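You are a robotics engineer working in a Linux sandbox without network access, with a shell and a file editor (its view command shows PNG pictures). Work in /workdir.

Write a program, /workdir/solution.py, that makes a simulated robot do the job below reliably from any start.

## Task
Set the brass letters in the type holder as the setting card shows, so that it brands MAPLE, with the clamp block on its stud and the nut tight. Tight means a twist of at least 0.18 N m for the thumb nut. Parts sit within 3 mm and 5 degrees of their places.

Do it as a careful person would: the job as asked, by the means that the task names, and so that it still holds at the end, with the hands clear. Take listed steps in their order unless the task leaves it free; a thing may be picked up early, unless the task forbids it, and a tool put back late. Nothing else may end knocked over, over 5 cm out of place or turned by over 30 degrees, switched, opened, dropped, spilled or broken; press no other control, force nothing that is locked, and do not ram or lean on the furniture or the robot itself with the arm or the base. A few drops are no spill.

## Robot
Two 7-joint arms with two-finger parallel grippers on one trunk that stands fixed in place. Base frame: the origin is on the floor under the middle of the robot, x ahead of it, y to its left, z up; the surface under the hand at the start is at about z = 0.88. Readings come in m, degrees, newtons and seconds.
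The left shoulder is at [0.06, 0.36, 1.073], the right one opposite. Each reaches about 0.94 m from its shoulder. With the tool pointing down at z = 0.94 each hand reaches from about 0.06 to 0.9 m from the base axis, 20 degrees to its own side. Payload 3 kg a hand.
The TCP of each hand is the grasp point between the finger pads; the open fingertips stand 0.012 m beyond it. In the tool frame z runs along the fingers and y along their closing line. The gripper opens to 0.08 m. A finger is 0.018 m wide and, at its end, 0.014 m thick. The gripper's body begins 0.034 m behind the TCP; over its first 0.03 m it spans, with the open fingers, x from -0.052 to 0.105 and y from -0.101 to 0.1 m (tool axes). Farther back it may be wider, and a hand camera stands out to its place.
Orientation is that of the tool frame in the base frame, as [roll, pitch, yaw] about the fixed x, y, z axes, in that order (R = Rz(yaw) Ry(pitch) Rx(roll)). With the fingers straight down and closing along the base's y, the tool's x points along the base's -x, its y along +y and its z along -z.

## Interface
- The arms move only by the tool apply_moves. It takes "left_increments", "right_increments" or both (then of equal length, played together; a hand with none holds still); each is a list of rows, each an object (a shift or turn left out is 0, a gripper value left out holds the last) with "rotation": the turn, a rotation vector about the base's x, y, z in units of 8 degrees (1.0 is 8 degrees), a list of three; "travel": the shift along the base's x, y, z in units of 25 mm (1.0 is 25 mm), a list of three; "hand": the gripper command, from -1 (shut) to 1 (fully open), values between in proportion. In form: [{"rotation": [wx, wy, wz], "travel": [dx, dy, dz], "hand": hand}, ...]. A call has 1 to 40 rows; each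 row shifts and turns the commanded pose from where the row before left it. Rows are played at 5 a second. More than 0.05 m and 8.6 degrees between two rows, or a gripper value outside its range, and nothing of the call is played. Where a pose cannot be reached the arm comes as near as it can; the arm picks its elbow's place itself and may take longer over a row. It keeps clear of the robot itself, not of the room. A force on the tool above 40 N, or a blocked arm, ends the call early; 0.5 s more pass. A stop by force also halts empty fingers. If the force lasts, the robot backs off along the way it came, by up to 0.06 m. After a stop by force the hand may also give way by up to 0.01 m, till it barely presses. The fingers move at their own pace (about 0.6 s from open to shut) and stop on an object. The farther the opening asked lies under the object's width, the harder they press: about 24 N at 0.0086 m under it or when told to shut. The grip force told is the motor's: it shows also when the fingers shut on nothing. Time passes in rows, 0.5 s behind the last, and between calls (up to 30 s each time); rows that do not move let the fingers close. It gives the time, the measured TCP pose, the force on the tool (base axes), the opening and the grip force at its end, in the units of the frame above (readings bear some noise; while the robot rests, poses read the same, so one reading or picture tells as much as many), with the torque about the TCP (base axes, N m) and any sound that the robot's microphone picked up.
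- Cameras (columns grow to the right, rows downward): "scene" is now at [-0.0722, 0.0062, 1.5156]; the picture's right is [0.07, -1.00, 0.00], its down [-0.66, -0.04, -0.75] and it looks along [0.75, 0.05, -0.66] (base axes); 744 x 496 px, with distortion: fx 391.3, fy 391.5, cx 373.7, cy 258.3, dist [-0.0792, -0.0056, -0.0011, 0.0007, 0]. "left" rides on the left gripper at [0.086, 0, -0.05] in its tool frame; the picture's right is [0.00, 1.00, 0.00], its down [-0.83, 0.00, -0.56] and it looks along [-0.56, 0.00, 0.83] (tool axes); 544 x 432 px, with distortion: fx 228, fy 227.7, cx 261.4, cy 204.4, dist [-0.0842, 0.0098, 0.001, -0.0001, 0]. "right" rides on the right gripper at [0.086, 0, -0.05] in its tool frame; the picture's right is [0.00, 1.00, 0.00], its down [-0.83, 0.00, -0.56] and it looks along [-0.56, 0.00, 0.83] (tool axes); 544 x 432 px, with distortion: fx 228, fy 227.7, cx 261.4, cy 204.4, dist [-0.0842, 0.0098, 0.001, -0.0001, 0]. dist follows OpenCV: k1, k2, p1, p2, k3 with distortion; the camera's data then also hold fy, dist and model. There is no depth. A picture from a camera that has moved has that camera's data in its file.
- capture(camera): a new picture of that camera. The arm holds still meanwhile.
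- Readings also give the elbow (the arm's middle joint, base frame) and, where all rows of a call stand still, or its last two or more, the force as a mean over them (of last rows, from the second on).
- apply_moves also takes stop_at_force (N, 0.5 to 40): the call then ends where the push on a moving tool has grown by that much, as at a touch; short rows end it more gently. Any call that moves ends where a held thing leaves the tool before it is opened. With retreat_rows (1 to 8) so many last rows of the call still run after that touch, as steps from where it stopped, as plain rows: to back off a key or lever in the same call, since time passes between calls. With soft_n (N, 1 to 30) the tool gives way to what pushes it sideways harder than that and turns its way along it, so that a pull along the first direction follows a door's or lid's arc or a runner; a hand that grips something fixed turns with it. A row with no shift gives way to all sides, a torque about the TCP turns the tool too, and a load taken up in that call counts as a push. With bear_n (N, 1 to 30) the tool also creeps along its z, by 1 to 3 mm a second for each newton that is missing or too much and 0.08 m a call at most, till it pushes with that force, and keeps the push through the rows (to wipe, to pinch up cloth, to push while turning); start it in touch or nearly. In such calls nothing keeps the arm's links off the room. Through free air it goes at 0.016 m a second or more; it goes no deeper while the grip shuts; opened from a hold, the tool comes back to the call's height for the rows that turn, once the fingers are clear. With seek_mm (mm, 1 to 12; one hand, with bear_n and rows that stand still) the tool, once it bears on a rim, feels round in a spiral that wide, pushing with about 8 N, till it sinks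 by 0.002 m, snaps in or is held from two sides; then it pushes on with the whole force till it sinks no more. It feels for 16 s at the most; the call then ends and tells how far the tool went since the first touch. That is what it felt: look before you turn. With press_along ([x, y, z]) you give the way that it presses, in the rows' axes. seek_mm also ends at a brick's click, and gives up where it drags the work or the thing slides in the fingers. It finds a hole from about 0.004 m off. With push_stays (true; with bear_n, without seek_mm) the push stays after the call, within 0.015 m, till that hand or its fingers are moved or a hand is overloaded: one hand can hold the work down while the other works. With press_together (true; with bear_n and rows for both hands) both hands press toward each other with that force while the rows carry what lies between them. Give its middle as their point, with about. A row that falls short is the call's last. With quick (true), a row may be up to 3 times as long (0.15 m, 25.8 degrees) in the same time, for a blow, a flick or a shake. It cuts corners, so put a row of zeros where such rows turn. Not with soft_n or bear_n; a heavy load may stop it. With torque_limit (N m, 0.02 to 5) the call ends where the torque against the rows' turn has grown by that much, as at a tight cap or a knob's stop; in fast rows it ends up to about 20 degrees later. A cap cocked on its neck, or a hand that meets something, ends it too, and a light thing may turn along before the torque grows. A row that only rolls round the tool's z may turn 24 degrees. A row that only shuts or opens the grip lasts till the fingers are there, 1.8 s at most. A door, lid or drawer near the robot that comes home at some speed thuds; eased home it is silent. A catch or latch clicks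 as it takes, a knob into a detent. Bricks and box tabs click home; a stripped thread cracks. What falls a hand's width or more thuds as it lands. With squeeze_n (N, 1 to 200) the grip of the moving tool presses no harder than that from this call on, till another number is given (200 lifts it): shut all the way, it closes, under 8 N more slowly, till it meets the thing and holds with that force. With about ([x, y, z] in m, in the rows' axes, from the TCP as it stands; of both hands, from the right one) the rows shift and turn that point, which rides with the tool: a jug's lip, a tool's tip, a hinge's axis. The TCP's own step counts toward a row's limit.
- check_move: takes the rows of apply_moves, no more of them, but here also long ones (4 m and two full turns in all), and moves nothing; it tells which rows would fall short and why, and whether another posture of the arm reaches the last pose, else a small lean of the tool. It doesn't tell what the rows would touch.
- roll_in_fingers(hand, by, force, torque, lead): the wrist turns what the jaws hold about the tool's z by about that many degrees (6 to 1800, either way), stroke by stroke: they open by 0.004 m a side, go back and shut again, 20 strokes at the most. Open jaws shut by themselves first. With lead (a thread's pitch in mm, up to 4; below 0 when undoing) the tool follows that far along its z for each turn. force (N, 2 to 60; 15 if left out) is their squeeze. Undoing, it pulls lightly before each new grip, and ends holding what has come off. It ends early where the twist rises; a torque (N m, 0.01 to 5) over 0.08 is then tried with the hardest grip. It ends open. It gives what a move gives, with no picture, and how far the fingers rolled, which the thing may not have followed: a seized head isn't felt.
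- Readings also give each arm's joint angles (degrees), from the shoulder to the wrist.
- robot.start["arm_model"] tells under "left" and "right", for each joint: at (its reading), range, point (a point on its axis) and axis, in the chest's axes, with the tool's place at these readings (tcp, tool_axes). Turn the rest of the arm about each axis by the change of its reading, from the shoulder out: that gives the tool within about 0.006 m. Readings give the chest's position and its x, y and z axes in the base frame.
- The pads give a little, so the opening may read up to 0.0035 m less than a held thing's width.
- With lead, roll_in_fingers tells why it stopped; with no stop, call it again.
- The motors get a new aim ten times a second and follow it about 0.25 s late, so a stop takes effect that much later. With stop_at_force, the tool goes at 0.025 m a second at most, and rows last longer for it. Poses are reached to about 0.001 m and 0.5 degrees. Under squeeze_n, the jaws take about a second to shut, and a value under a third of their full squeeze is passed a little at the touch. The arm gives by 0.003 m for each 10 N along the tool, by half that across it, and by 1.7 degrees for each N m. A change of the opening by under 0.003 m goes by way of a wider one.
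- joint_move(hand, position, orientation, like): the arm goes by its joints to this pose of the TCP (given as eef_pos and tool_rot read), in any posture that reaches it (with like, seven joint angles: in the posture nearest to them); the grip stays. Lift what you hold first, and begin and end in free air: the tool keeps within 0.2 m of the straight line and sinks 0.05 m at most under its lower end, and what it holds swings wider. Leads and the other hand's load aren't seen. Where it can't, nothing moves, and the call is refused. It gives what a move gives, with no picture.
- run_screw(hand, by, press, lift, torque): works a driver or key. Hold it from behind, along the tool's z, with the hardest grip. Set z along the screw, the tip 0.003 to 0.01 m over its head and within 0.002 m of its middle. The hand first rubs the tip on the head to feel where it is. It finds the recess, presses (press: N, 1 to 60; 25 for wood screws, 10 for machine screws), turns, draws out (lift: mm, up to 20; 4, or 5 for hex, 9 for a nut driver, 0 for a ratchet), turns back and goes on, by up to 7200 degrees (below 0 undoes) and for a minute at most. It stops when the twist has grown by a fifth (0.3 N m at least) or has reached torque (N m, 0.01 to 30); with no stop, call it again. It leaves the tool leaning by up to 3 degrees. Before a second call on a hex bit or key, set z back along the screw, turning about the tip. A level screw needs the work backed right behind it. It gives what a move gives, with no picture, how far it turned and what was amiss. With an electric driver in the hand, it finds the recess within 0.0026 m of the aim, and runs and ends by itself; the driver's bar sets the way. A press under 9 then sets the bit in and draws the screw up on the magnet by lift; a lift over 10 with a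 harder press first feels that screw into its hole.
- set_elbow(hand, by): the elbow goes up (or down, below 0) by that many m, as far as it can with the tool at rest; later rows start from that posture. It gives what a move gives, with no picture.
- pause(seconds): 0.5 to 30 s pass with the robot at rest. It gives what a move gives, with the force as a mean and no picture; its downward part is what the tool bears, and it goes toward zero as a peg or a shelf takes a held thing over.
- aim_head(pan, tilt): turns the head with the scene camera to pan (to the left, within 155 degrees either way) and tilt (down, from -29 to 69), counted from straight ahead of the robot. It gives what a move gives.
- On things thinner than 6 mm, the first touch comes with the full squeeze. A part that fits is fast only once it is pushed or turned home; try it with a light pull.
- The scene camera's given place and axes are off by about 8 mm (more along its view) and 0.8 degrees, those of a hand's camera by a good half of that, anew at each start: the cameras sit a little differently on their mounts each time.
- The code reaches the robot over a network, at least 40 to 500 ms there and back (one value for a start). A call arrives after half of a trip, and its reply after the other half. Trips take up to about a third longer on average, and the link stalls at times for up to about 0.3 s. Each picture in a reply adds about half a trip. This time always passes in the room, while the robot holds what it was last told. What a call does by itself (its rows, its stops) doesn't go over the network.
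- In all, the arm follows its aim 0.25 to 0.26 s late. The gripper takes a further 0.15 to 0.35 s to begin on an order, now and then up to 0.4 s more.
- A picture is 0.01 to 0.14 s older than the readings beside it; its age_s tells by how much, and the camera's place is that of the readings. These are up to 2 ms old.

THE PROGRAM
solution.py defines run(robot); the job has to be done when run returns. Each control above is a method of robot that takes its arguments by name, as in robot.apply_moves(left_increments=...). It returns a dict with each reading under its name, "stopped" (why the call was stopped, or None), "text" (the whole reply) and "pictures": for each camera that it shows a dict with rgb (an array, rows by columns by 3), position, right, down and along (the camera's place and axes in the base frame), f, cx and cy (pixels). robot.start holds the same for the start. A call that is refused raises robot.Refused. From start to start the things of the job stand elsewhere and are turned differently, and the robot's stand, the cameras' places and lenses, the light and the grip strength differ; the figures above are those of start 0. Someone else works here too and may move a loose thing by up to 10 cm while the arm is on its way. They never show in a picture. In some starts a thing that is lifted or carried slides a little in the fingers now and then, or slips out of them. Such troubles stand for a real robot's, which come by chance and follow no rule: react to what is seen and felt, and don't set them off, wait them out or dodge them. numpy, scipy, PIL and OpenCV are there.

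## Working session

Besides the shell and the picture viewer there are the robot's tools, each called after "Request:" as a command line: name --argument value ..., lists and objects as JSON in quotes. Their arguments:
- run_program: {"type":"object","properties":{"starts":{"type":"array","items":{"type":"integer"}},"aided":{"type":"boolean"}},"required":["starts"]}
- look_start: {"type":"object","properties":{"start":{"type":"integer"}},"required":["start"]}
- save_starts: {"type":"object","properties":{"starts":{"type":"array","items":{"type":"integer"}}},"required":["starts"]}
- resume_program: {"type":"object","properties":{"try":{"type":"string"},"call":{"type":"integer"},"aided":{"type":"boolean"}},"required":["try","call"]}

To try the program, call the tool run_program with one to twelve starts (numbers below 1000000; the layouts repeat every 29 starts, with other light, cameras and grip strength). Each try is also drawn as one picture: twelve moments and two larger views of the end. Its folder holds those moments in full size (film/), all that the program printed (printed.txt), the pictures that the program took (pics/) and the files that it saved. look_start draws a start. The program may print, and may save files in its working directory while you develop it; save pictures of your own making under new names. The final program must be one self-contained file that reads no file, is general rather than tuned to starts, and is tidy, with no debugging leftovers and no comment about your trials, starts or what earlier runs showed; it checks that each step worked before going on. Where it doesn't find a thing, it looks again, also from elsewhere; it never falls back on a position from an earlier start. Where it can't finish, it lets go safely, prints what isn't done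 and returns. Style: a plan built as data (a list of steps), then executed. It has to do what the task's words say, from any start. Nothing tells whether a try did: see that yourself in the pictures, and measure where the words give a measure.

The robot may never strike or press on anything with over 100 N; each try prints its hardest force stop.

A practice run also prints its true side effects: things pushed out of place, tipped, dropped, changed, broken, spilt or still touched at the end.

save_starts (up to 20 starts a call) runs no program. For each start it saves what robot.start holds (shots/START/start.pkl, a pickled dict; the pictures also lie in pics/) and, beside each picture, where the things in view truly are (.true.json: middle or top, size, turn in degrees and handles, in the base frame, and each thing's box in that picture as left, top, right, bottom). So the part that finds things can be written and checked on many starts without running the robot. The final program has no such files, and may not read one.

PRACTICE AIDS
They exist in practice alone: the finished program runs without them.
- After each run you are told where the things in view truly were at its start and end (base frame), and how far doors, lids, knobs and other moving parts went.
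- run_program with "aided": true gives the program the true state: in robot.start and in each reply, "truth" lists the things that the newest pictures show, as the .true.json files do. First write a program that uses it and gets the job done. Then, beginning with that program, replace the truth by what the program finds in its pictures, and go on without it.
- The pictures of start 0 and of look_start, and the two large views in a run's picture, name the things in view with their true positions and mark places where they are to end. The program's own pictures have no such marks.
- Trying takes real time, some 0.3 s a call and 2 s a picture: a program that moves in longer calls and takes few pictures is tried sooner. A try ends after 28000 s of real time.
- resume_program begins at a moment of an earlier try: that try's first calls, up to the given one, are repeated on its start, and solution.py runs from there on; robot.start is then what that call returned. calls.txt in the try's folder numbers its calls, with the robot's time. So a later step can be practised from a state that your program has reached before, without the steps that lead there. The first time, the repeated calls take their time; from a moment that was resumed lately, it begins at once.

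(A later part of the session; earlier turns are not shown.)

```bash
cd /workdir; cat src/f_*.py; cat dev/wrap.py
```

```text
# ---------------------------------------------------------------- choosing grasps and places

HOVER = .045                        # over a grasp, from where the camera sees the part
RUN_IN = .007                       # a letter is let into the channel so far short of its place
FLIPS = {2: ((-25, 55), (-26, 46), (-15, 57)), 0: ((50, -28), (45, -27))}   # tilts to take and to set down a block


@dataclass(eq=False)
class Grasp:
    thing: Thing
    pose: Pose
    width: float
    opening: float
    cost: float = 0.

    def skin(self):
        """Points all over the part, in the tool's frame."""
        x, y, z = self.thing.size
        return self.pose.to_own(self.thing.to_base(skin((-x / 2, x / 2, -y / 2, y / 2, 0, z), .006)))

    def fits(self, width):
        return abs(width - self.width) < (.003 if self.thing.name in HOME else .007)

    def centred(self, point):
        """The grasp as it is with the tool at that point: the fingers draw the part to their middle."""
        pose = replace(self.pose, point=point)
        closing = pose.axes[:, 1]
        thing = replace(self.thing, foot=self.thing.foot + closing * ((point - self.pose.point) @ closing))
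        return replace(self, pose=pose, thing=thing)

    def room(self, relief):
        """The clearance of the open hand on its way down, and of the fingers as they shut."""
        return float(min(relief.clearance(self.pose.to_base(hand_skin(round(opening, 3))))
                         for opening in (self.opening, self.width + .003)))


@dataclass
class Move:
    """An arm, its grasp of a part, and the tool's pose where the part is put."""
    arm: Arm
    grasp: Grasp
    place: Pose
    cost: float
    result: Thing = None            # the part as it then lies on the bench; None if it goes in the holder


def grasp_of(thing, turn, tilt=0., shift=0., spare=.012, higher=0.):
    """The grasp at a turn from the part's yaw, shifted along the part's x (its y if turned across).
    Fingers that come askew turn the part square as they shut."""
    across, askew = (0, 0) if thing.name == "nut" else (round(turn / 90) % 2, abs(wrap(turn, 90)))
    tips = higher + max(.003, thing.size[2] - (.011 if thing.name in WIDTH else .006 if thing.name == "clamp" else .015))
    pose = Pose(thing.to_base([0, shift, 0] if across else [shift, 0, 0]), thing.yaw + turn, tilt)
    pose = pose.moved(-PAD * pose.axes[:, 2] * [1, 1, 0])
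    pose = pose.moved(up(tips + .012 * heading(tilt)[0] + .009 * abs(heading(tilt)[1])))
    width, length = thing.size[1 - across], thing.size[across]
    opening = np.dot([width, length], heading(askew)[:2]) + spare
    return Grasp(thing, pose, width, opening, 150 * higher + abs(tilt) / 40 + askew / 8 + (spare < .01) * .6)


def seating_grasps(thing):
    """The grasps from which a part can go straight into the holder."""
    if thing.name == "nut":
        ways = product(range(0, 360, 30), [0])
    elif thing.name == "clamp":
        ways = product((0, 180), (.002, .007, -.004))
    else:
        clear = max(0., .010 - thing.size[0] / 2)       # of the letter before it in the row
        ways = product((0, 180), (clear, clear + .003))
    return [replace(grasp, cost=grasp.cost + 50 * abs(shift)) for turn, shift in ways for spare in (.012, .006)
            for grasp in [grasp_of(thing, turn, 0, shift, spare)]]


def shifting_grasps(thing):
    """The grasps from which a part can be put elsewhere as it is."""
    highers = dict(clamp=[0], stray=np.arange(0, min(thing.size[2] - .005, .0125), .002)).get(thing.name, (0, .0035))
    return [replace(grasp, cost=grasp.cost + 100 * abs(shift) + 2 * (thing.name == "stray" and turn % 180 > 0))
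            for turn, tilt, shift, spare, higher in
            product(range(0, 360, 18), (0, -15, 15, -27, 27, 40), (0, -.005, .005), (.012, .006), highers)
            if not shift or thing.name != "nut" and turn % 90 == 0
            for grasp in [grasp_of(thing, turn, tilt, shift, spare, higher)]]


def flipping_grasps(block):
    """The grasps of a block near its face, each with the tilt at which it is then set down on end."""
    return [(replace(grasp, cost=grasp.cost + (80 - abs(end - start)) / 6 + higher * 100), end)
            for quarter, tilts in FLIPS.items() for start, end in tilts
            for spare, higher in product((.012, .006), (0, .002))
            for grasp in [grasp_of(block, 90 * quarter, start, block.size[0] / 2 - .0065, spare, higher)]]


def wrist_clear(arm, pose, relief):
    ring = [heading(angle) * radius - up(depth)
            for angle in range(0, 360, 30) for radius, depth in ((.03, .07), (.07, .04))]
    return relief.rise(arm.wrist(pose) + np.array(ring), .008) < 0


def seating_strain(arm, pose, relief):
    """The arm's strain at a pose over the holder; more than 1 where the hand's body has no room there."""
    return arm.strain(pose) if relief.clearance(pose.to_base(hand_skin(0, False))) >= .003 else 1.5


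class Planner:
    """Chooses among the ways to move a part: the clearest and easiest one that an arm reaches."""

    def __init__(self, bench, arms):
        self.bench, self.arms = bench, arms
        self.failed = []            # the poses of grasps that came to nothing

    def takes(self, grasps, relief):
        """Each arm with each of the grasps that is clear and within its reach, the best first."""
        options = []
        for grasp in grasps:
            room = grasp.room(relief)
            tried = sum(span(grasp.pose.point, old.point) < .008 and abs(wrap(grasp.pose.yaw - old.yaw, 180)) < 20
                        for old in self.failed)
            for arm in self.arms if room else ():
                pose = arm.wound(grasp.pose)
                strain = arm.strain(pose)
                if strain < 1 and wrist_clear(arm, pose, relief):
                    cost = grasp.cost + .3 * MARGINS.index(room) ** 2 + 2 * strain ** 2 + 8 * tried + arm.parked
                    options.append((arm, replace(grasp, pose=pose, cost=cost), grasp))
        return sorted(options, key=lambda option: option[1].cost)

    def first_reached(self, moves):
        for move in sorted(moves, key=lambda m: m.cost)[:12]:
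            pick, place = move.grasp.pose, move.place
            if move.arm.reaches([pick.moved(up(.08)), pick, pick.moved(up(.06)), place.moved(up(.06)), place]):
                return move
        return None

    def seating(self, thing, target, relief):
        """The best move of a part straight to its target in the holder, or None."""
        moves = []
        for arm, grasp, _ in self.takes(seating_grasps(thing), relief):
            for turn in range(0, 360, 45) if thing.name == "nut" else [0]:
                place = arm.wound(grasp.pose.carried(thing, target.shifted(0, 0, turn)))
                if seating_strain(arm, place, relief) < 1:
                    swing = abs(place.yaw - grasp.pose.yaw) / 300
                    moves.append(Move(arm, grasp, place, grasp.cost + 2 * arm.strain(place) ** 2 + swing))
        return self.first_reached(moves)

    def setting_down(self, arm, grasp, tilt, relief):
        """The best moves that put a grasped part on a free spot, from where it can be taken well."""
        points, rooms = self.bench.free_spots(relief)
        thing, flipped = grasp.thing, abs(tilt - grasp.pose.tilt) > 45
        body = Pose(np.zeros(3), 0, tilt).to_base(grasp.skin())
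        tips = Pose(np.zeros(3), 0, tilt).to_base(hand_skin(0))[:, 2].min() - .003
        tool = Pose(-np.r_[body.mean(0)[:2], min(body[:, 2].min(), tips) if thing.name == "stray" else body[:, 2].min()], 0, tilt)
        result = Thing(thing.name, np.zeros(3), thing.yaw - grasp.pose.yaw, thing.size, face=thing.face)
        if flipped:
            result = Thing(thing.name, np.zeros(3), 0, (thing.size[2], thing.size[1], BODY + RELIEF))
            thens = [[grasp_of(result, turn), grasp_of(result, turn + 90)] for turn in (0, 180)]
        elif thing.name == "block":
            thens = [[g] for g, _ in flipping_grasps(result)[::4]]
        else:
            thens = [[grasp_of(result, turn)] for turn in (0, 180)]

        def clear(pose, opening, yaw):
            cloud = Thing(thing.name, np.zeros(3), yaw, thing.size).to_base(pose.to_base(hand_skin(round(opening, 3))))
            return relief.rise(points[:, None] + cloud[cloud[:, 2] < .13], .005) < -.0012

        def onward(other, grasp, frame):
            """The strain of taking the part up from there with that grasp, and of seating it."""
            pose = Pose(frame.to_base(grasp.pose.point), frame.yaw + grasp.pose.yaw, grasp.pose.tilt)
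            return max(other.strain(pose), at_holder[other, grasp]) + .3 * (other is not arm)

        at_holder = {(other, then[0]): 0 if result.name not in HOME else seating_strain(
            other, then[0].pose.carried(result, self.bench.place(thing.name, HOME[thing.name])), relief)
            for other in self.arms for then in thens}
        moves = []
        for yaw in range(0, 360, 20):
            usable = clear(tool, grasp.opening, yaw)
            if not usable.any():
                continue
            ready = [np.all([clear(g.pose, g.opening, yaw) for g in then], 0) for then in thens]
            for index in np.flatnonzero(usable):
                frame = replace(result, foot=points[index], yaw=yaw)
                place = arm.wound(Pose(frame.to_base(tool.point), yaw, tilt))
                if arm.strain(place) >= 1:
                    continue
                after = min([onward(other, then[0], frame)
                             for then, free in zip(thens, ready) if free[index] for other in self.arms] + [1.5])
                needed = np.hypot(*result.size[:2]) / 2 + .02
                cost = (grasp.cost + 2 * arm.strain(place) ** 2 + 3 * after ** 2 + 200 * max(0., needed - rooms[index])
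                        + 3 * span(frame.foot, thing.foot) + abs(place.yaw - grasp.pose.yaw) / 300)
                if rooms[index] > needed - .015:
                    moves.append(Move(arm, grasp, place, cost, replace(frame, yaw=wrap(yaw + result.yaw))))
        moves = (move for move in sorted(moves, key=lambda m: m.cost) if wrist_clear(arm, move.place, relief))
        return list(islice(moves, 4))

    def best_setting_down(self, tilts, relief):
        """The best move from grasps, each given with the tilt at which it is set down; or None."""
        moves, kinds = [], set()
        for arm, grasp, given in self.takes(tilts, relief):
            kind = arm.side, round(grasp.pose.yaw), grasp.pose.tilt
            if kind not in kinds and len(kinds) < 6 and not any(m.cost < grasp.cost + .5 for m in moves):
                kinds.add(kind)
                moves += self.setting_down(arm, grasp, tilts[given], relief)
        return self.first_reached(moves)

    def shifting(self, thing, relief):
        return self.best_setting_down({grasp: grasp.pose.tilt for grasp in shifting_grasps(thing)}, relief)

    def flipping(self, block, relief):
        return self.best_setting_down(dict(flipping_grasps(block)), relief)



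# ================= practice wrapper (not part of the final program)
import pickle as _pk, time as _tm, traceback as _tb
_run = run
class _Rec:
    def __init__(s, r):
        s.r = r; s.Refused = r.Refused; s.start = {k: v for k, v in r.start.items() if k != 'truth'}
        s.f = open('rec.pkl', 'wb'); _pk.dump(r.start, s.f); s.t = open('trace.txt', 'w'); s.clock = 0; s.n = 0; s.truth = {}; s.see(r.start)
        s.first = dict(s.truth)
    def see(s, reply):
        for t in reply.get('truth') or []: s.truth[t['name']] = t
    def log(s, *a): print(f'{s.n:3d} {s.clock:4.0f}', *a, file=s.t, flush=True)
    def __getattr__(s, name):
        def call(**kw):
            s.n += 1
            try: reply = getattr(s.r, name)(**kw)
            except s.Refused as e:
                _pk.dump((name, kw, str(e)), s.f); s.log(name, 'REFUSED', e); raise
            _pk.dump((name, kw, reply), s.f); s.f.flush(); s.clock = reply.get('clock', s.clock); s.see(reply)
            h = kw.get('hand') or kw.get('camera') or ('left' if 'left_increments' in kw else 'right')
            o = {k: v for k, v in kw.items() if 'increments' not in k and k not in ('hand', 'camera')}
            if name == 'check_move': s.log('   check', h, reply['text'][:150].replace('\n', ' '))
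            elif name == 'capture': s.log('   capture', h)
            else:
                extra = [l for l in reply['text'].split('\n') if l.startswith(('fingers rolled', 'the ' + h, 'sound', 'heard'))]
                s.log('   ', name[:5], h[0], len(kw.get(h + '_increments', [])), o or '', reply[h + '_eef_pos'], reply[h + '_tool_rot'], 'F', reply[h + '_contact_force'], 'M', reply[h + '_moment'][2],
                      'w', reply[h + '_gripper_width'], reply[h + '_grasp_force'], (reply['stopped'] or '')[:90], reply.get('sound') or '', *extra)
            return {k: v for k, v in reply.items() if k != 'truth'}
        return call
def _short(a):
    if isinstance(a, Thing): return f'{a.name}{np.round(a.foot, 4).tolist()} {a.yaw:.1f} s{a.score:.2f}/{a.sight:.2f}' + (f' {np.round(np.array(a.size)*1000,1)} face={a.face}' if a.name == 'block' else '')
    if isinstance(a, Pose): return f'P{np.round(a.point, 4).tolist()} {a.yaw:.0f} {a.tilt:.0f}'
    if isinstance(a, Move): return f'<{a.arm.side} {_short(a.grasp.thing)} {_short(a.grasp.pose)} o{a.grasp.opening:.3f} -> {_short(a.place)} c{a.cost:.1f} {"shift" if a.result else "seat"}>'
    if isinstance(a, np.ndarray): return str(np.round(a, 4).tolist())
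    if isinstance(a, (list, tuple)): return '[' + ', '.join(map(_short, a)) + ']'
    if isinstance(a, (Arm, View)): return getattr(a, 'side', 'view')
    if isinstance(a, float): return f'{a:.4f}'
    return str(a)[:60]
def _trace(rec, cls, names):
    for name in names.split():
        if hasattr(cls, name):
            def f(self, *a, _g=getattr(cls, name), _n=name, **k):
                rec.log('>', _n, *map(_short, a)); rec.owner = self if cls is Job else getattr(rec, 'owner', None)
                try: r = _g(self, *a, **k)
                except Mishap as e: rec.log('!', _n, e); raise
                if _n == 'take_in': r2 = self.bench.loose
                elif _n == 'follow_holder': r2 = self.holder
                elif _n == 'check_row': r2 = [f'{n}{(x-HOME[n])*1000:.1f}' for n, x in self.bench.seated.items()]
                elif _n == 'map_fixtures': r2 = [self.holder] + self.fixtures
                elif _n == 'calibrate': r2 = a[0].camera_error
                else: r2 = r
                if r2 is not None: rec.log('<', _n, _short(r2))
                return r
            setattr(cls, name, f)
def run(robot):
    rec = _Rec(robot); t0 = _tm.process_time()
    _trace(rec, Job, 'calibrate take_in examine locate choose confirm put_down bring_over in_hand check_row recover look_at_holder')
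    _trace(rec, Bench, 'follow_holder map_fixtures')
    _snap = Arm.snap
    def snap(arm, *a, **k):
        v = _snap(arm, *a, **k)
        if arm.load and rec.truth:
            pose, _ = arm.measured(); pose.yaw = arm.measured()[0].yaw; t = arm.load.thing
            exp = pose.to_base(arm.load.pose.to_own(t.to_base(up(t.size[2] / 2 + .001 * (t.name in WIDTH)))))
            tt = min(rec.truth.values(), key=lambda q: np.linalg.norm(np.array(q['centre']) - exp))
            d = pose.to_own(np.array(tt['centre'])) - pose.to_own(exp)
            rec.log('HELD', t.name, np.round(d * 1000, 1), 'tilt', tt.get('tilt'))
            if np.linalg.norm(d) > .002 or tt.get('tilt', 0) > 3: print('held', rec.n, t.name, np.round(d * 1000, 1), 'tilt', tt.get('tilt'))
        return v
    Arm.snap = snap
    try: _run(rec)
    except Exception: print(_tb.format_exc()[-900:])
    if rec.truth:
        h = rec.truth['type holder']; H = Thing('holder', np.array([*h['centre'][:2], TABLE]), h['yaw']); out = []
        for n in HOME:
            t = rec.truth.get({'clamp': 'clamp block', 'nut': 'thumb nut'}.get(n, f'letter {n.lower()} type'))
            if t: out.append(f"{n}{np.round((H.to_own([*t['centre'][:2], t['foot_top_z'][0]]) - [HOME[n], 0, RAIL if n == 'nut' else FLOOR]) * 1000).astype(int).tolist()}".replace(' ', ''))
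        print('last seen', *out)
    print(f'calls {rec.n} clock {rec.clock:.0f} cpu {_tm.process_time()-t0:.0f}')
```

```bash
cd /workdir; cat src/g_*.py
```

```text
# ---------------------------------------------------------------- the job

HEAD_AIMS = ((0, 45), (30, 45), (-30, 45), (0, 60), (60, 45), (-60, 45))
SEARCH = [(x, y) for y in (.05, .15, -.03) for x in (0, .17, -.17)] + [(.3, .08), (-.3, .08), (.1, .25), (-.1, .25)]
TIGHT, TWIST = .18, .27             # N m: what the nut needs, and what it is given


class Job:
    """The steps of the work, and what they have found and done so far."""

    def __init__(self, robot):
        self.robot = robot
        self.arms = left, right = [Arm(robot, "left"), Arm(robot, "right")]
        left.other, right.other = right, left
        self.bench = self.planner = None
        self.leads = {}             # for each part, the places where it was last seen or may have fallen
        self.wanted = None
        self.tight = False

    # Looking.

    def look(self, point, yaws=None, ahead=.035, height=.15, arms=None):
        """A picture of a point from the handiest of these yaws; None where no arm gets there."""
        relief, options = self.bench.relief(), []
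        for arm, tilt in product(arms or [arm for arm in self.arms if arm.load] or self.planner.arms, (0, -15, -30)):
            outward = bearing(point - arm.shoulder)
            for rank, yaw in enumerate(yaws or (outward, outward - arm.sign * 60)):
                pose = arm.wound(viewpoint(point, yaw, ahead, height, tilt))
                pose = pose.at_least(pose.point[2] + relief.rise(pose.to_base(arm.shape()), .008) + .012)
                if arm.strain(pose) < 1:
                    options.append((2 * arm.strain(pose) ** 2 + .3 * rank + arm.parked - tilt / 50, arm, pose))
        for _, arm, pose in sorted(options, key=lambda option: option[0])[:4]:
            if arm.reaches([pose]):
                arm.travel(pose, self.bench)
                return arm.snap()
        return None

    def take_in(self, view):
        if view:
            self.bench.update(view)
            self.leads.update({thing.name: [thing.foot] for thing in self.bench.loose})

    def holder_from_head(self):
        for pan, tilt in HEAD_AIMS:
            view = View(self.robot.capture(camera="scene")["pictures"]["scene"])
            holder = find_holder([view], np.array([.55, 0, 0]), .75)
            if holder:
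                return holder
            self.robot.aim_head(pan=pan, tilt=tilt)
        raise Mishap("the type holder is not to be seen")

    def calibrate(self, arm):
        """Views round the holder, from which the arm's camera is put right; none if it is out of reach."""
        holder, views = self.bench.holder, []
        near, side = (holder.to_base([-arm.sign * x, y, 0]) for x, y in ((.04, 0), (.1, .04)))
        outward = bearing(near - arm.shoulder)
        arm.camera_error = np.zeros(6)
        for point, yaws, ahead, height in ((side, [holder.yaw + 90, outward], .07, .27),
                                           (near, [outward + arm.sign * 70], .035, .17),
                                           (near, [holder.yaw + 90, outward], .1, .2),
                                           (near, [outward - arm.sign * 80], .035, .17)):
            views.append(self.look(point, yaws, ahead, height, [arm]))
            if not views[-1]:
                return []
        arm.camera_error = camera_error(views)
        for view in views:
            view.correct(arm.camera_error)
        return views

    def survey(self):
        """Find the holder, what stands round it, and the loose parts."""
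        for arm in self.arms:
            arm.park()
        self.bench = Bench(self.holder_from_head())
        views = {arm: self.calibrate(arm) for arm in self.arms}
        arms, views = [arm for arm in views if views[arm]], sum(views.values(), [])
        holder = arms and find_holder(views, self.bench.holder.foot, .15)
        if not holder:
            raise Mishap("the hands' cameras do not find the type holder")
        self.bench = Bench(stud_ahead(holder, views))
        self.bench.map_fixtures(views)
        for view in views:
            self.take_in(view)
        self.planner = Planner(self.bench, arms)

    def look_at_holder(self, x):
        """Look across the channel at that x, and bring the holder's pose up to date."""
        for height in (.16, .24):
            holder = self.bench.holder
            view = self.look(holder.to_base([x, 0, 0]), [holder.yaw + 90, holder.yaw - 90], .03, height)
            if view and self.bench.follow_holder(view, ends=True):
                return view
        for y in (0, .08):
            view = self.look(holder.to_base([0, y, 0]), None, .07, .27)
            found = view and find_holder([view], holder.foot, .15)
            if found:
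                self.bench.holder = found.shifted(0, 0, 180 * (abs(wrap(found.yaw - holder.yaw)) > 90))
                break
        raise Mishap("the type holder is not where it was")

    def examine(self, block):
        """Look at a block from above and from all round; gives it with its true size and its face, if any."""
        bench = self.bench
        above = self.look(block.foot)
        self.take_in(above)
        block = next((t for t in bench.loose if span(t.foot, block.foot) < .014 and t.name == "block"), None)
        if not block or not above:
            return None
        views = [view for turn in (0, 90, 180, 270) if (view := self.look(
            block.foot, [block.yaw + turn + aside for aside in (0, 25, -25)], .075, .125))] + [above]
        letter = max((t for view in views for t in read_faces(view, block.foot, .009)),
                     key=lambda t: t.score, default=None)
        bench.forget(block)
        if letter and letter.score > .85:
            bench.loose.append(letter)
            return None
        bench.loose.append(turned_to_face(fit_block(block.foot, views, bench.brass()), views))
        return bench.loose[-1]

    def rummage(self, name, point):
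        """Look from all round for a part that may have fallen awry near a point."""
        yaw = self.bench.holder.yaw
        views = [view for turn in (45, 135, 225, 315) if (view := self.look(
            point, [yaw + turn + aside for aside in (0, 25, -25)], .07, .15))]
        stray = len(views) > 1 and find_tumbled(name, views, point, self.bench.relief(*(
            t for t in self.bench.loose if t.name == "block"), wary=False))
        return stray if stray and stray.score > STRAY_SURE else None

    def blocks(self, near):
        """The examined blocks that may be letters, the nearest to some points first."""
        def remoteness(block):
            return min((span(block.foot, point) for point in near), default=.1 * (block.foot[2] > TABLE + .001))

        for block in sorted((t for t in self.bench.loose if t.name == "block"),
                            key=lambda t: remoteness(t) + t.sight / 10 - t.face / 50):
            if not near or remoteness(block) < .1:
                block = block if block.face else self.examine(block)
                yield block if block and block.face else None

    def search(self, name):
        """Look for a part, first where it was last; after each look, yields what may be that part or None."""
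        leads, letter = self.leads.pop(name, []), name in WIDTH
        for point in leads:
            yield self.take_in(self.look(point, height=.19))
        if leads:
            yield from self.blocks(leads) if letter else ()
        for point in leads:
            yield self.rummage(name, point)
        for x, y in SEARCH:
            yield from self.blocks([]) if letter else ()
            yield self.take_in(self.look(self.bench.holder.to_base([x, y, 0]), height=.19))

    def locate(self, name):
        """The loose part of that name, or a block or a stray that may be it."""
        for thing in chain([None], self.search(name)):
            if thing := self.bench.named(name) or thing:
                return thing
        raise Mishap(f"the {name} is not to be found")

    # Handling.

    def choose(self, thing, target, detour):
        """The move that seats a part or stands it up or, where that is awkward, brings it to a better spot."""
        bench, planner = self.bench, self.planner
        for wary in (True, False):
            relief = bench.relief(thing, wary=wary)
            if thing.name in HOME:
                move = planner.seating(thing, target, relief)
            else:
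                move = thing.face and planner.flipping(thing, relief)
            if not move or move.grasp.cost > detour + 1:
                shift = planner.shifting(thing, relief)
                if shift and (not move or shift.grasp.cost + detour < move.grasp.cost):
                    move = shift
            if move:
                return move
        others = [t for t in bench.loose if t is not thing and (t.name in HOME or t.name == "block")]
        others.sort(key=lambda t: span(t.foot, thing.foot))
        kept_free = Thing("room", thing.foot, 0, (.2, .2, .0012))
        for count in range(1, len(others) + 1):
            if planner.takes(shifting_grasps(thing), bench.relief(thing, *others[:count], wary=False)):
                for other in others[count - 1::-1]:
                    if move := planner.shifting(other, bench.relief(other, wary=False, more=[kept_free])):
                        return move
                break
        raise Mishap(f"no hand can get at the {thing.name}")

    def confirm(self, thing, view):
        """A part as it is seen from just over it."""
        bench = self.bench
        if thing.name == "block":
            fit = fit_outline(thing, [view], bench.brass(), (4, 2))
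            if fit.score > .4 and span(fit.foot, thing.foot) < .004:
                return thing
            bench.forget(thing)
            self.take_in(view)
        else:
            self.take_in(view)
            seen = bench.named(thing.name)
            if not seen or seen is thing:
                rival = any(span(t.foot, thing.foot) < .008 and t.name not in (thing.name, "block") for t in bench.loose)
                seen = not rival and refit(thing, view, bench.grey() * (thing.name not in WIDTH))
                bench.forget(thing)
                bench.loose += [seen] * bool(seen)
            if seen and thing.name == "nut":
                seen.yaw = thing.yaw
            if seen and span(seen.foot, thing.foot) < .008 and abs(wrap(seen.yaw - thing.yaw)) < 12:
                return seen
        raise Mishap(f"the {thing.name} is not where it was")

    def pick(self, move):
        bench, arm, grasp = self.bench, move.arm, move.grasp
        self.planner.failed.append(grasp.pose)
        arm.travel(grasp.pose.moved(up(HOVER)), bench, grasp.opening)
        thing = grasp.thing if grasp.thing.name == "stray" else self.confirm(grasp.thing, arm.snap())
        grasp = replace(grasp, thing=thing, pose=grasp.pose.carried(grasp.thing, thing))
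        if bench.relief(thing, wary=False).rise(grasp.pose.to_base(hand_skin(round(grasp.opening - .002, 3))), 0) > .001:
            raise Mishap(f"there is no room for the fingers at the {thing.name}")
        clear = bench.relief(wary=False, more=[thing]).rise(grasp.pose.to_base(hand_skin(0)), .003)
        arm.go(grasp.pose.moved(up(min(HOVER, clear + .004))))
        arm.centre(grasp.pose.point)
        if arm.feel(replace(arm.pose, point=np.r_[arm.pose.point[:2], grasp.pose.point[2]]), 4, .003) > .003:
            bench.forget(thing)
            raise Mishap(f"the fingers met something on their way down to the {thing.name}")
        arm.set_fingers(0)
        bench.forget(thing)
        if not grasp.fits(arm.width):
            raise Mishap(f"the fingers did not get hold of the {thing.name}")
        self.planner.failed.pop()
        arm.load = grasp.centred(arm.reading("eef_pos"))
        arm.lift(.03)

    def release(self, arm):
        opening, arm.load = arm.load.opening, None
        arm.set_fingers(opening)
        arm.lift(.03)

    def put_down(self, move):
        arm = move.arm
        arm.travel(move.place.moved(up(.03)), self.bench)
        arm.go(move.place.moved(up(.01)), step=.01)
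        arm.feel(move.place.moved(up(-.003)), 3, .0015)
        self.release(arm)
        self.bench.loose += [replace(move.result, face=False)] * (move.result.name != "stray")
        self.take_in(self.look(move.result.foot))

    def fetch(self, name):
        """Get a part into a hand so that it can be seated, standing it up or moving it first if need be."""
        self.wanted = name
        for moves in range(8):
            move = self.choose(self.locate(name), self.bench.place(name, HOME[name]), 2.5 + 2 * moves)
            self.pick(move)
            if not move.result:
                return move
            self.put_down(move)
            if move.result.name not in HOME:
                self.leads[name] = [move.result.foot]
        raise Mishap(f"the {name} does not get ready to be set")

    def bring_over(self, move, x, height):
        """Carry the held part to a height over its place at that x; gives the tool's pose with it seated."""
        bench, arm, thing = self.bench, move.arm, move.arm.load.thing
        arm.travel(move.place.moved(up(height + .025)), bench)
        if not bench.follow_holder(arm.snap(), ends=False):
            raise Mishap("the type holder is not where it was")
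        target = bench.place(thing.name, x)
        if thing.name == "nut":
            target.yaw = thing.yaw + move.place.yaw - arm.load.pose.yaw
        place = arm.wound(arm.load.pose.carried(thing, target))
        arm.go(place.moved(up(height)), step=.01)
        arm.centre(place.point)
        return place

    def lower(self, arm, z, slack, force, radius):
        """Let the held part down to the tool's level z, feeling round where it bears on a rim."""
        for ways in ((), (0,), (radius,), (radius,)):
            for way in ways:
                arm.press(force, way)
            if arm.pose.point[2] > z + .002:
                arm.feel(arm.pose.moved(up(z - arm.pose.point[2])), 4)
            if arm.reading("eef_pos")[2] < z + slack:
                return
        raise Mishap(f"the {arm.load.thing.name} does not go in")

    def check_row(self):
        """Read the letters in the holder.  Till the clamp block is on, those from the first one out of place
        on count as loose again."""
        bench = self.bench
        row = {name: x for name, x in bench.seated.items() if name in ROW}
        view = self.look_at_holder(np.mean([0, *row.values()]))
        seen = {name: refit(bench.place(name, x), view) for name, x in row.items()}
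        good = list(takewhile(lambda name: seen[name] and bench.at_home(seen[name], .0022), row))
        bench.seated.update({name: bench.holder.to_own(seen[name].foot)[0] for name in good})
        for name in list(row)[len(good):] * ("clamp" not in bench.seated):
            del bench.seated[name]
            bench.loose += [seen[name]] * bool(seen[name])
        if len(good) < len(row):
            raise Mishap(f"the {ROW[len(good)]} does not sit right")

    def set_letter(self, name):
        move = self.fetch(name)
        arm = move.arm
        place = self.bring_over(move, HOME[name] + RUN_IN, RAIL - FLOOR + .004)
        self.lower(arm, place.point[2] - .001, .006, 8, 4)
        arm.lift(.0005)
        along = self.bench.holder.axes[:, 0]
        for force in (3.5, 5, 7):
            to_go = (arm.pose.point - place.point) @ along + RUN_IN + .002
            if arm.feel(arm.pose.moved(-to_go * along), force, .0006) < .0023:
                break
        self.release(arm)
        self.bench.seated[name] = HOME[name]
        self.check_row()

    def set_clamp(self):
        bench, move = self.bench, self.fetch("clamp")
        place = self.bring_over(move, HOME["clamp"], BODY + RELIEF + .003)
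        self.lower(move.arm, place.point[2] + .007, .003, 6, 4)
        self.release(move.arm)
        row = solids_of(bench.place(name, x) for name, x in bench.seated.items())
        bench.seated["clamp"] = HOME["clamp"]
        for x in (HOME["clamp"], HOME["clamp"] - .025):
            view = self.look_at_holder(x)
            clamp = fit_outline(bench.place("clamp", HOME["clamp"]), [view], row, (4, 2))
            print("clamp", clamp.score, bench.holder.to_own(clamp.foot))
            if clamp.score > .3 and bench.at_home(clamp, .003):
                return
        del bench.seated["clamp"]
        self.leads["clamp"] = [clamp.foot]
        raise Mishap("the clamp block does not sit right")

    def set_nut(self):
        move = self.fetch("nut")
        arm = move.arm
        place = self.bring_over(move, STUD, STUD_TOP - RAIL + .005)
        self.lower(arm, place.point[2] + .004, .005, 5, 3)
        self.bench.seated["nut"] = STUD
        arm.roll(360, TWIST)
        arm.lift(.03)

    def tighten(self):
        bench = self.bench
        nut = bench.place("nut", STUD)
        arm = min(self.planner.arms, key=lambda a: a.parked)
        pose = arm.wound(grasp_of(nut, 0, higher=.002).pose)
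        pose.yaw = bearing(pose.point - arm.shoulder)
        arm.travel(pose.moved(up(.006)), bench, .038)
        for _ in range(8):
            arm.centre(nut.foot)
            if arm.roll(720, TWIST):
                break
            arm.go(replace(pose, point=np.r_[nut.foot[:2], max(pose.point[2], arm.pose.point[2])]))
        else:
            raise Mishap("the nut does not get tight")
        arm.lift(.02)
        arm.set_fingers(0)
        down = replace(pose, point=nut.foot + up(nut.size[2] + TIP))
        arm.feel(down.moved(up(-.004)), 3, .001)
        proud = arm.reading("eef_pos")[2] - down.point[2]
        arm.lift(.03)
        if abs(proud) > .003:
            raise Mishap("the nut is not down on the clamp block")
        self.check_row()
        self.tight = True

    def let_go(self, arm):
        """Put down what a hand still holds, or note where it may have fallen; then rise."""
        load = arm.load
        if load and load.fits(arm.width):
            arm.lift(.03)
            relief = self.bench.relief()
            move = self.planner.first_reached(self.planner.setting_down(arm, load, load.pose.tilt, relief))
            self.put_down(move or Move(arm, load, load.pose, 0, load.thing))
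        elif load:
            way = np.linspace(arm.pose.point, arm.origin, 1 + round(span(arm.pose.point, arm.origin) / .1))
            self.leads[load.thing.name if load.thing.name in HOME else self.wanted] = list(way)
            arm.load = None
        elif not arm.parked and arm.pose.point[2] < TABLE + .07:
            arm.set_fingers(min(WIDE, arm.width + .008))
            arm.lift(.03)

    def recover(self):
        """Free the hands after a hitch, and see where the holder stands."""
        for arm in self.arms:
            self.let_go(arm)
        if self.planner:
            self.look_at_holder(0)

    def withdraw(self):
        for arm in self.arms:
            arm.park()


# ---------------------------------------------------------------- the plan

@dataclass(frozen=True)
class Step:
    aim: str
    do: callable
    done: callable
    tries: int = 6


def seated(name):
    return lambda job: name in job.bench.seated


PLAN = [Step("find the holder and the parts", Job.survey, lambda job: job.planner, 3),
        *(Step(f"set the letter {letter}", partial(Job.set_letter, name=letter), seated(letter)) for letter in ROW),
        Step("put the clamp block on its stud", Job.set_clamp, seated("clamp")),
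        Step("start the nut on the stud", Job.set_nut, seated("nut")),
        Step("tighten the nut", Job.tighten, lambda job: job.tight, 4)]


def attempt(robot, action, *arguments):
    """Whether an action went through; says what stood in its way if not."""
    try:
        action(*arguments)
    except (Mishap, robot.Refused) as trouble:
        print(f"Hitch: {trouble}.")
        return False
    return True


def run(robot):
    job, tries = Job(robot), Counter()
    while steps := list(dropwhile(lambda step: step.done(job), PLAN)):
        tries[steps[0]] += 1
        if tries[steps[0]] > steps[0].tries:
            break
        if not attempt(robot, steps[0].do, job):
            any(attempt(robot, job.recover) for _ in range(3))
    attempt(robot, job.withdraw)
    print("Not done: " + "; ".join(step.aim for step in steps) + "." if steps else "Done.")
```

```bash
cd /workdir; grep -n "def locate" -A42 /tmp/src_v1/g_job.py; cat /tmp/ed.py; cat dev/views.py dev/load.py tr.sh; ls runs | tail -20; cat /tmp/t14.py
```

```text
123:    def locate(self, name):
124-        """The loose part of that name or, for a letter, a lying block that may be it."""
125-        bench, examined = self.bench, []
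126-        places = [self.last_seen[name]] * (name in self.last_seen)
127-        places += [bench.holder.to_base([x, y, 0]) for x, y in SEARCH]
128-        while not bench.named(name):
129-            blocks = [t for t in bench.loose if t.name == "block" and name in WIDTH
130-                      and (t.face or all(span(t.foot, foot) > .014 for foot in examined))]
131-            if blocks:
132-                block = min(blocks, key=lambda t: (not t.face, t.foot[2] > TABLE + .001, t.sight))
133-                examined.append(block.foot)
134-                block = block if block.face else self.examine(block)
135-                if block:
136-                    return block
137-            elif places:
138-                self.take_in(self.look(places.pop(0), height=.19))
139-            else:
140-                raise Mishap(f"the {name} is not to be found")
141-        return bench.named(name)
142-
143-    # Handling.
144-
145-    def choose(self, thing, target, detour):
146-        """The move that seats a part or stands it up or, where that is awkward, brings it to a better spot."""
147-        bench, planner = self.bench, self.planner
148-        for wary in (True, False):
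149-            relief = bench.relief(thing, wary)
150-            move = planner.flipping(thing, relief) if thing.face else planner.seating(thing, target, relief)
151-            if not move or move.grasp.cost > detour + 1:
152-                shift = planner.shifting(thing, relief)
153-                if shift and (not move or shift.grasp.cost + detour < move.grasp.cost):
154-                    move = shift
155-            if move:
156-                return move
157-        for other in sorted(bench.loose, key=lambda t: span(t.foot, thing.foot))[1:]:
158-            if span(other.foot, thing.foot) < .07 and (other.name in HOME or other.face):
159-                move = planner.shifting(other, bench.relief(other))
160-                if move:
161-                    return move
162-        raise Mishap(f"no hand can get at the {thing.name}")
163-
164-    def confirm(self, thing, view):
165-        """A part as it is seen from just over it."""
def sub(f,a,b):
    p='/workdir/src/'+f; s=open(p).read(); assert s.count(a)==1,(f,s.count(a),a[:60]); open(p,'w').write(s.replace(a,b))
def cut(f,a,z,b):
    """replace from marker a up to (not including) marker z"""
    p='/workdir/src/'+f; s=open(p).read(); assert s.count(a)==1,(f,s.count(a),a[:60]); i=s.index(a); j=s.index(z,i+len(a)) if z else len(s); open(p,'w').write(s[:i]+b+s[j:])
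import re, numpy as np, rec
class Run:
    def __init__(s,S,run):
        s.S=S; s.R=rec.load(run); s.name=run
        s.err={}; side=None
        for l in open(f'/workdir/runs/{run}/trace.txt'):
            if '> calibrate' in l: side=l.split()[-1]
            if '< calibrate' in l: s.err[side]=np.array(eval(l[l.index('['):]))
            if '< map_fixtures' in l:
                s.fix=[S.Thing(n,np.array(eval(p)),float(y)) for n,p,y in re.findall(r'(\w+)(\[[-\d., ]+\]) (-?[\d.]+)',l)]
        class Rb: start=s.R[0][2]
        s.robot=Rb()
    def captures(s,a=0,b=9999):
        return [i for i,(n,k,r) in enumerate(s.R) if n=='capture' and a<=i<=b and k['camera']!='scene']
    def view(s,i):
        n,k,r=s.R[i]; side=k['camera']; arm=s.S.Arm(s.robot,side); arm.camera_error=s.err.get(side,np.zeros(6))
        arm.reply=next(q for m,kk,q in s.R[i::-1] if isinstance(q,dict) and side+'_eef_pos' in q)
        s.robot.capture=lambda camera: r
        return arm.snap()
    def truth(s,i): return {t['name']:t for t in s.R[i][2].get('truth',[])}
    def bench(s):
        b=s.S.Bench(s.fix[0]); b.fixtures=s.fix[1:]; b.ground=s.S.lattice(b.holder.foot,b.holder.yaw,.4,.3,.002); b.bare=np.zeros(b.ground.shape[:2],np.float32); return b
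import sys,pickle,numpy as np,cv2,glob,time
sys.path.insert(0,'/workdir/dev')
import data
def src(upto='z'):
    return ''.join(open(f).read() for f in sorted(glob.glob('/workdir/src/*.py')) if f.split('/')[-1][0]<=upto)
def module(upto='z'):
    import types; m=types.ModuleType('sol'); sys.modules['sol']=m; open('/tmp/sol.py','w').write(src(upto)); exec(compile(src(upto),'/tmp/sol.py','exec'),m.__dict__); return m
def view(S,l):
    hid=[]
    if l['cam']!='scene' and hasattr(S,'finger_solids'):
        p,R=data.tool(l); hid=[s@R.T+p for s in S.finger_solids(l['read'][l['cam']+'_gripper_width'])]
    v=S.View(l['pic'],hid)
    if 'c' in l: v.origin=l['c'].p; v.axes=l['c'].R
    return v
def sheet(ims,cols,out='/workdir/v/a.png',k=1):
    h=max(i.shape[0] for i in ims); w=max(i.shape[1] for i in ims)
    ims=[np.pad(i if i.ndim==3 else np.dstack([i]*3),((0,h-i.shape[0]),(0,w-i.shape[1]),(0,0))) for i in ims]
    while len(ims)%cols: ims.append(ims[0]*0)
    o=np.vstack([np.hstack(ims[i:i+cols]) for i in range(0,len(ims),cols)]).astype(np.uint8)
    cv2.imwrite(out,cv2.resize(o,None,fx=k,fy=k,interpolation=cv2.INTER_AREA if k<1 else cv2.INTER_CUBIC)[...,::-1])
def cueim(v):
    c=v.cues; o=np.zeros(v.rgb.shape,np.float32)
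    for k,col in dict(brass=(255,220,0),dark=(0,160,0),wood=(200,0,0),blue=(0,0,255),steel=(0,255,255),bare=(90,90,90)).items(): o+=c[k][...,None]*col
    return o.clip(0,255)*(0.4+0.6*v.open[...,None])
#!/bin/sh
# tr.sh run from to [pattern to drop]
awk -v a=$2 -v b=$3 '$1>=a && $1<=b' /workdir/runs/$1/trace.txt | grep -v "check [lr].*every\|> take_in\|> follow\|> choose\|> confirm\|> bring\|> put_d\|capture\|look_at_holder\|> check_row\|> locate\|> map_f${4:+\|$4}" | sed 's/\b0\.\([0-9]\)/.\1/g; s/, /,/g; s/stopped in row \([0-9]*\) ([a-z]* hand): /STOP\1 /; s/the force on the tool changed.*/force/; s/it sank and bears.*touch:/sank/; s/stop_at_force/f/; s/   */ /g' | cut -c1-${W:-210}
012_start18
012_start2
012_start4
012_start9
013_start10
013_start11
013_start18
013_start2
013_start38
013_start39
013_start4
013_start9
014_start1
014_start11
014_start12
014_start13
014_start3
014_start4
014_start5
014_start8
import sys; sys.path.insert(0,'dev')
import rec, load, numpy as np
ims=[]
for a in sys.argv[1:]:
    run,*cs=a.split(':'); R=rec.load(run)
    for c in cs:
        i=max(i for i,(n,k,r) in enumerate(R) if n=='capture' and i<=int(c)); ims.append(R[i][2]['pictures'][R[i][1]['camera']]['rgb'][:340])
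load.sheet(ims,3)
```

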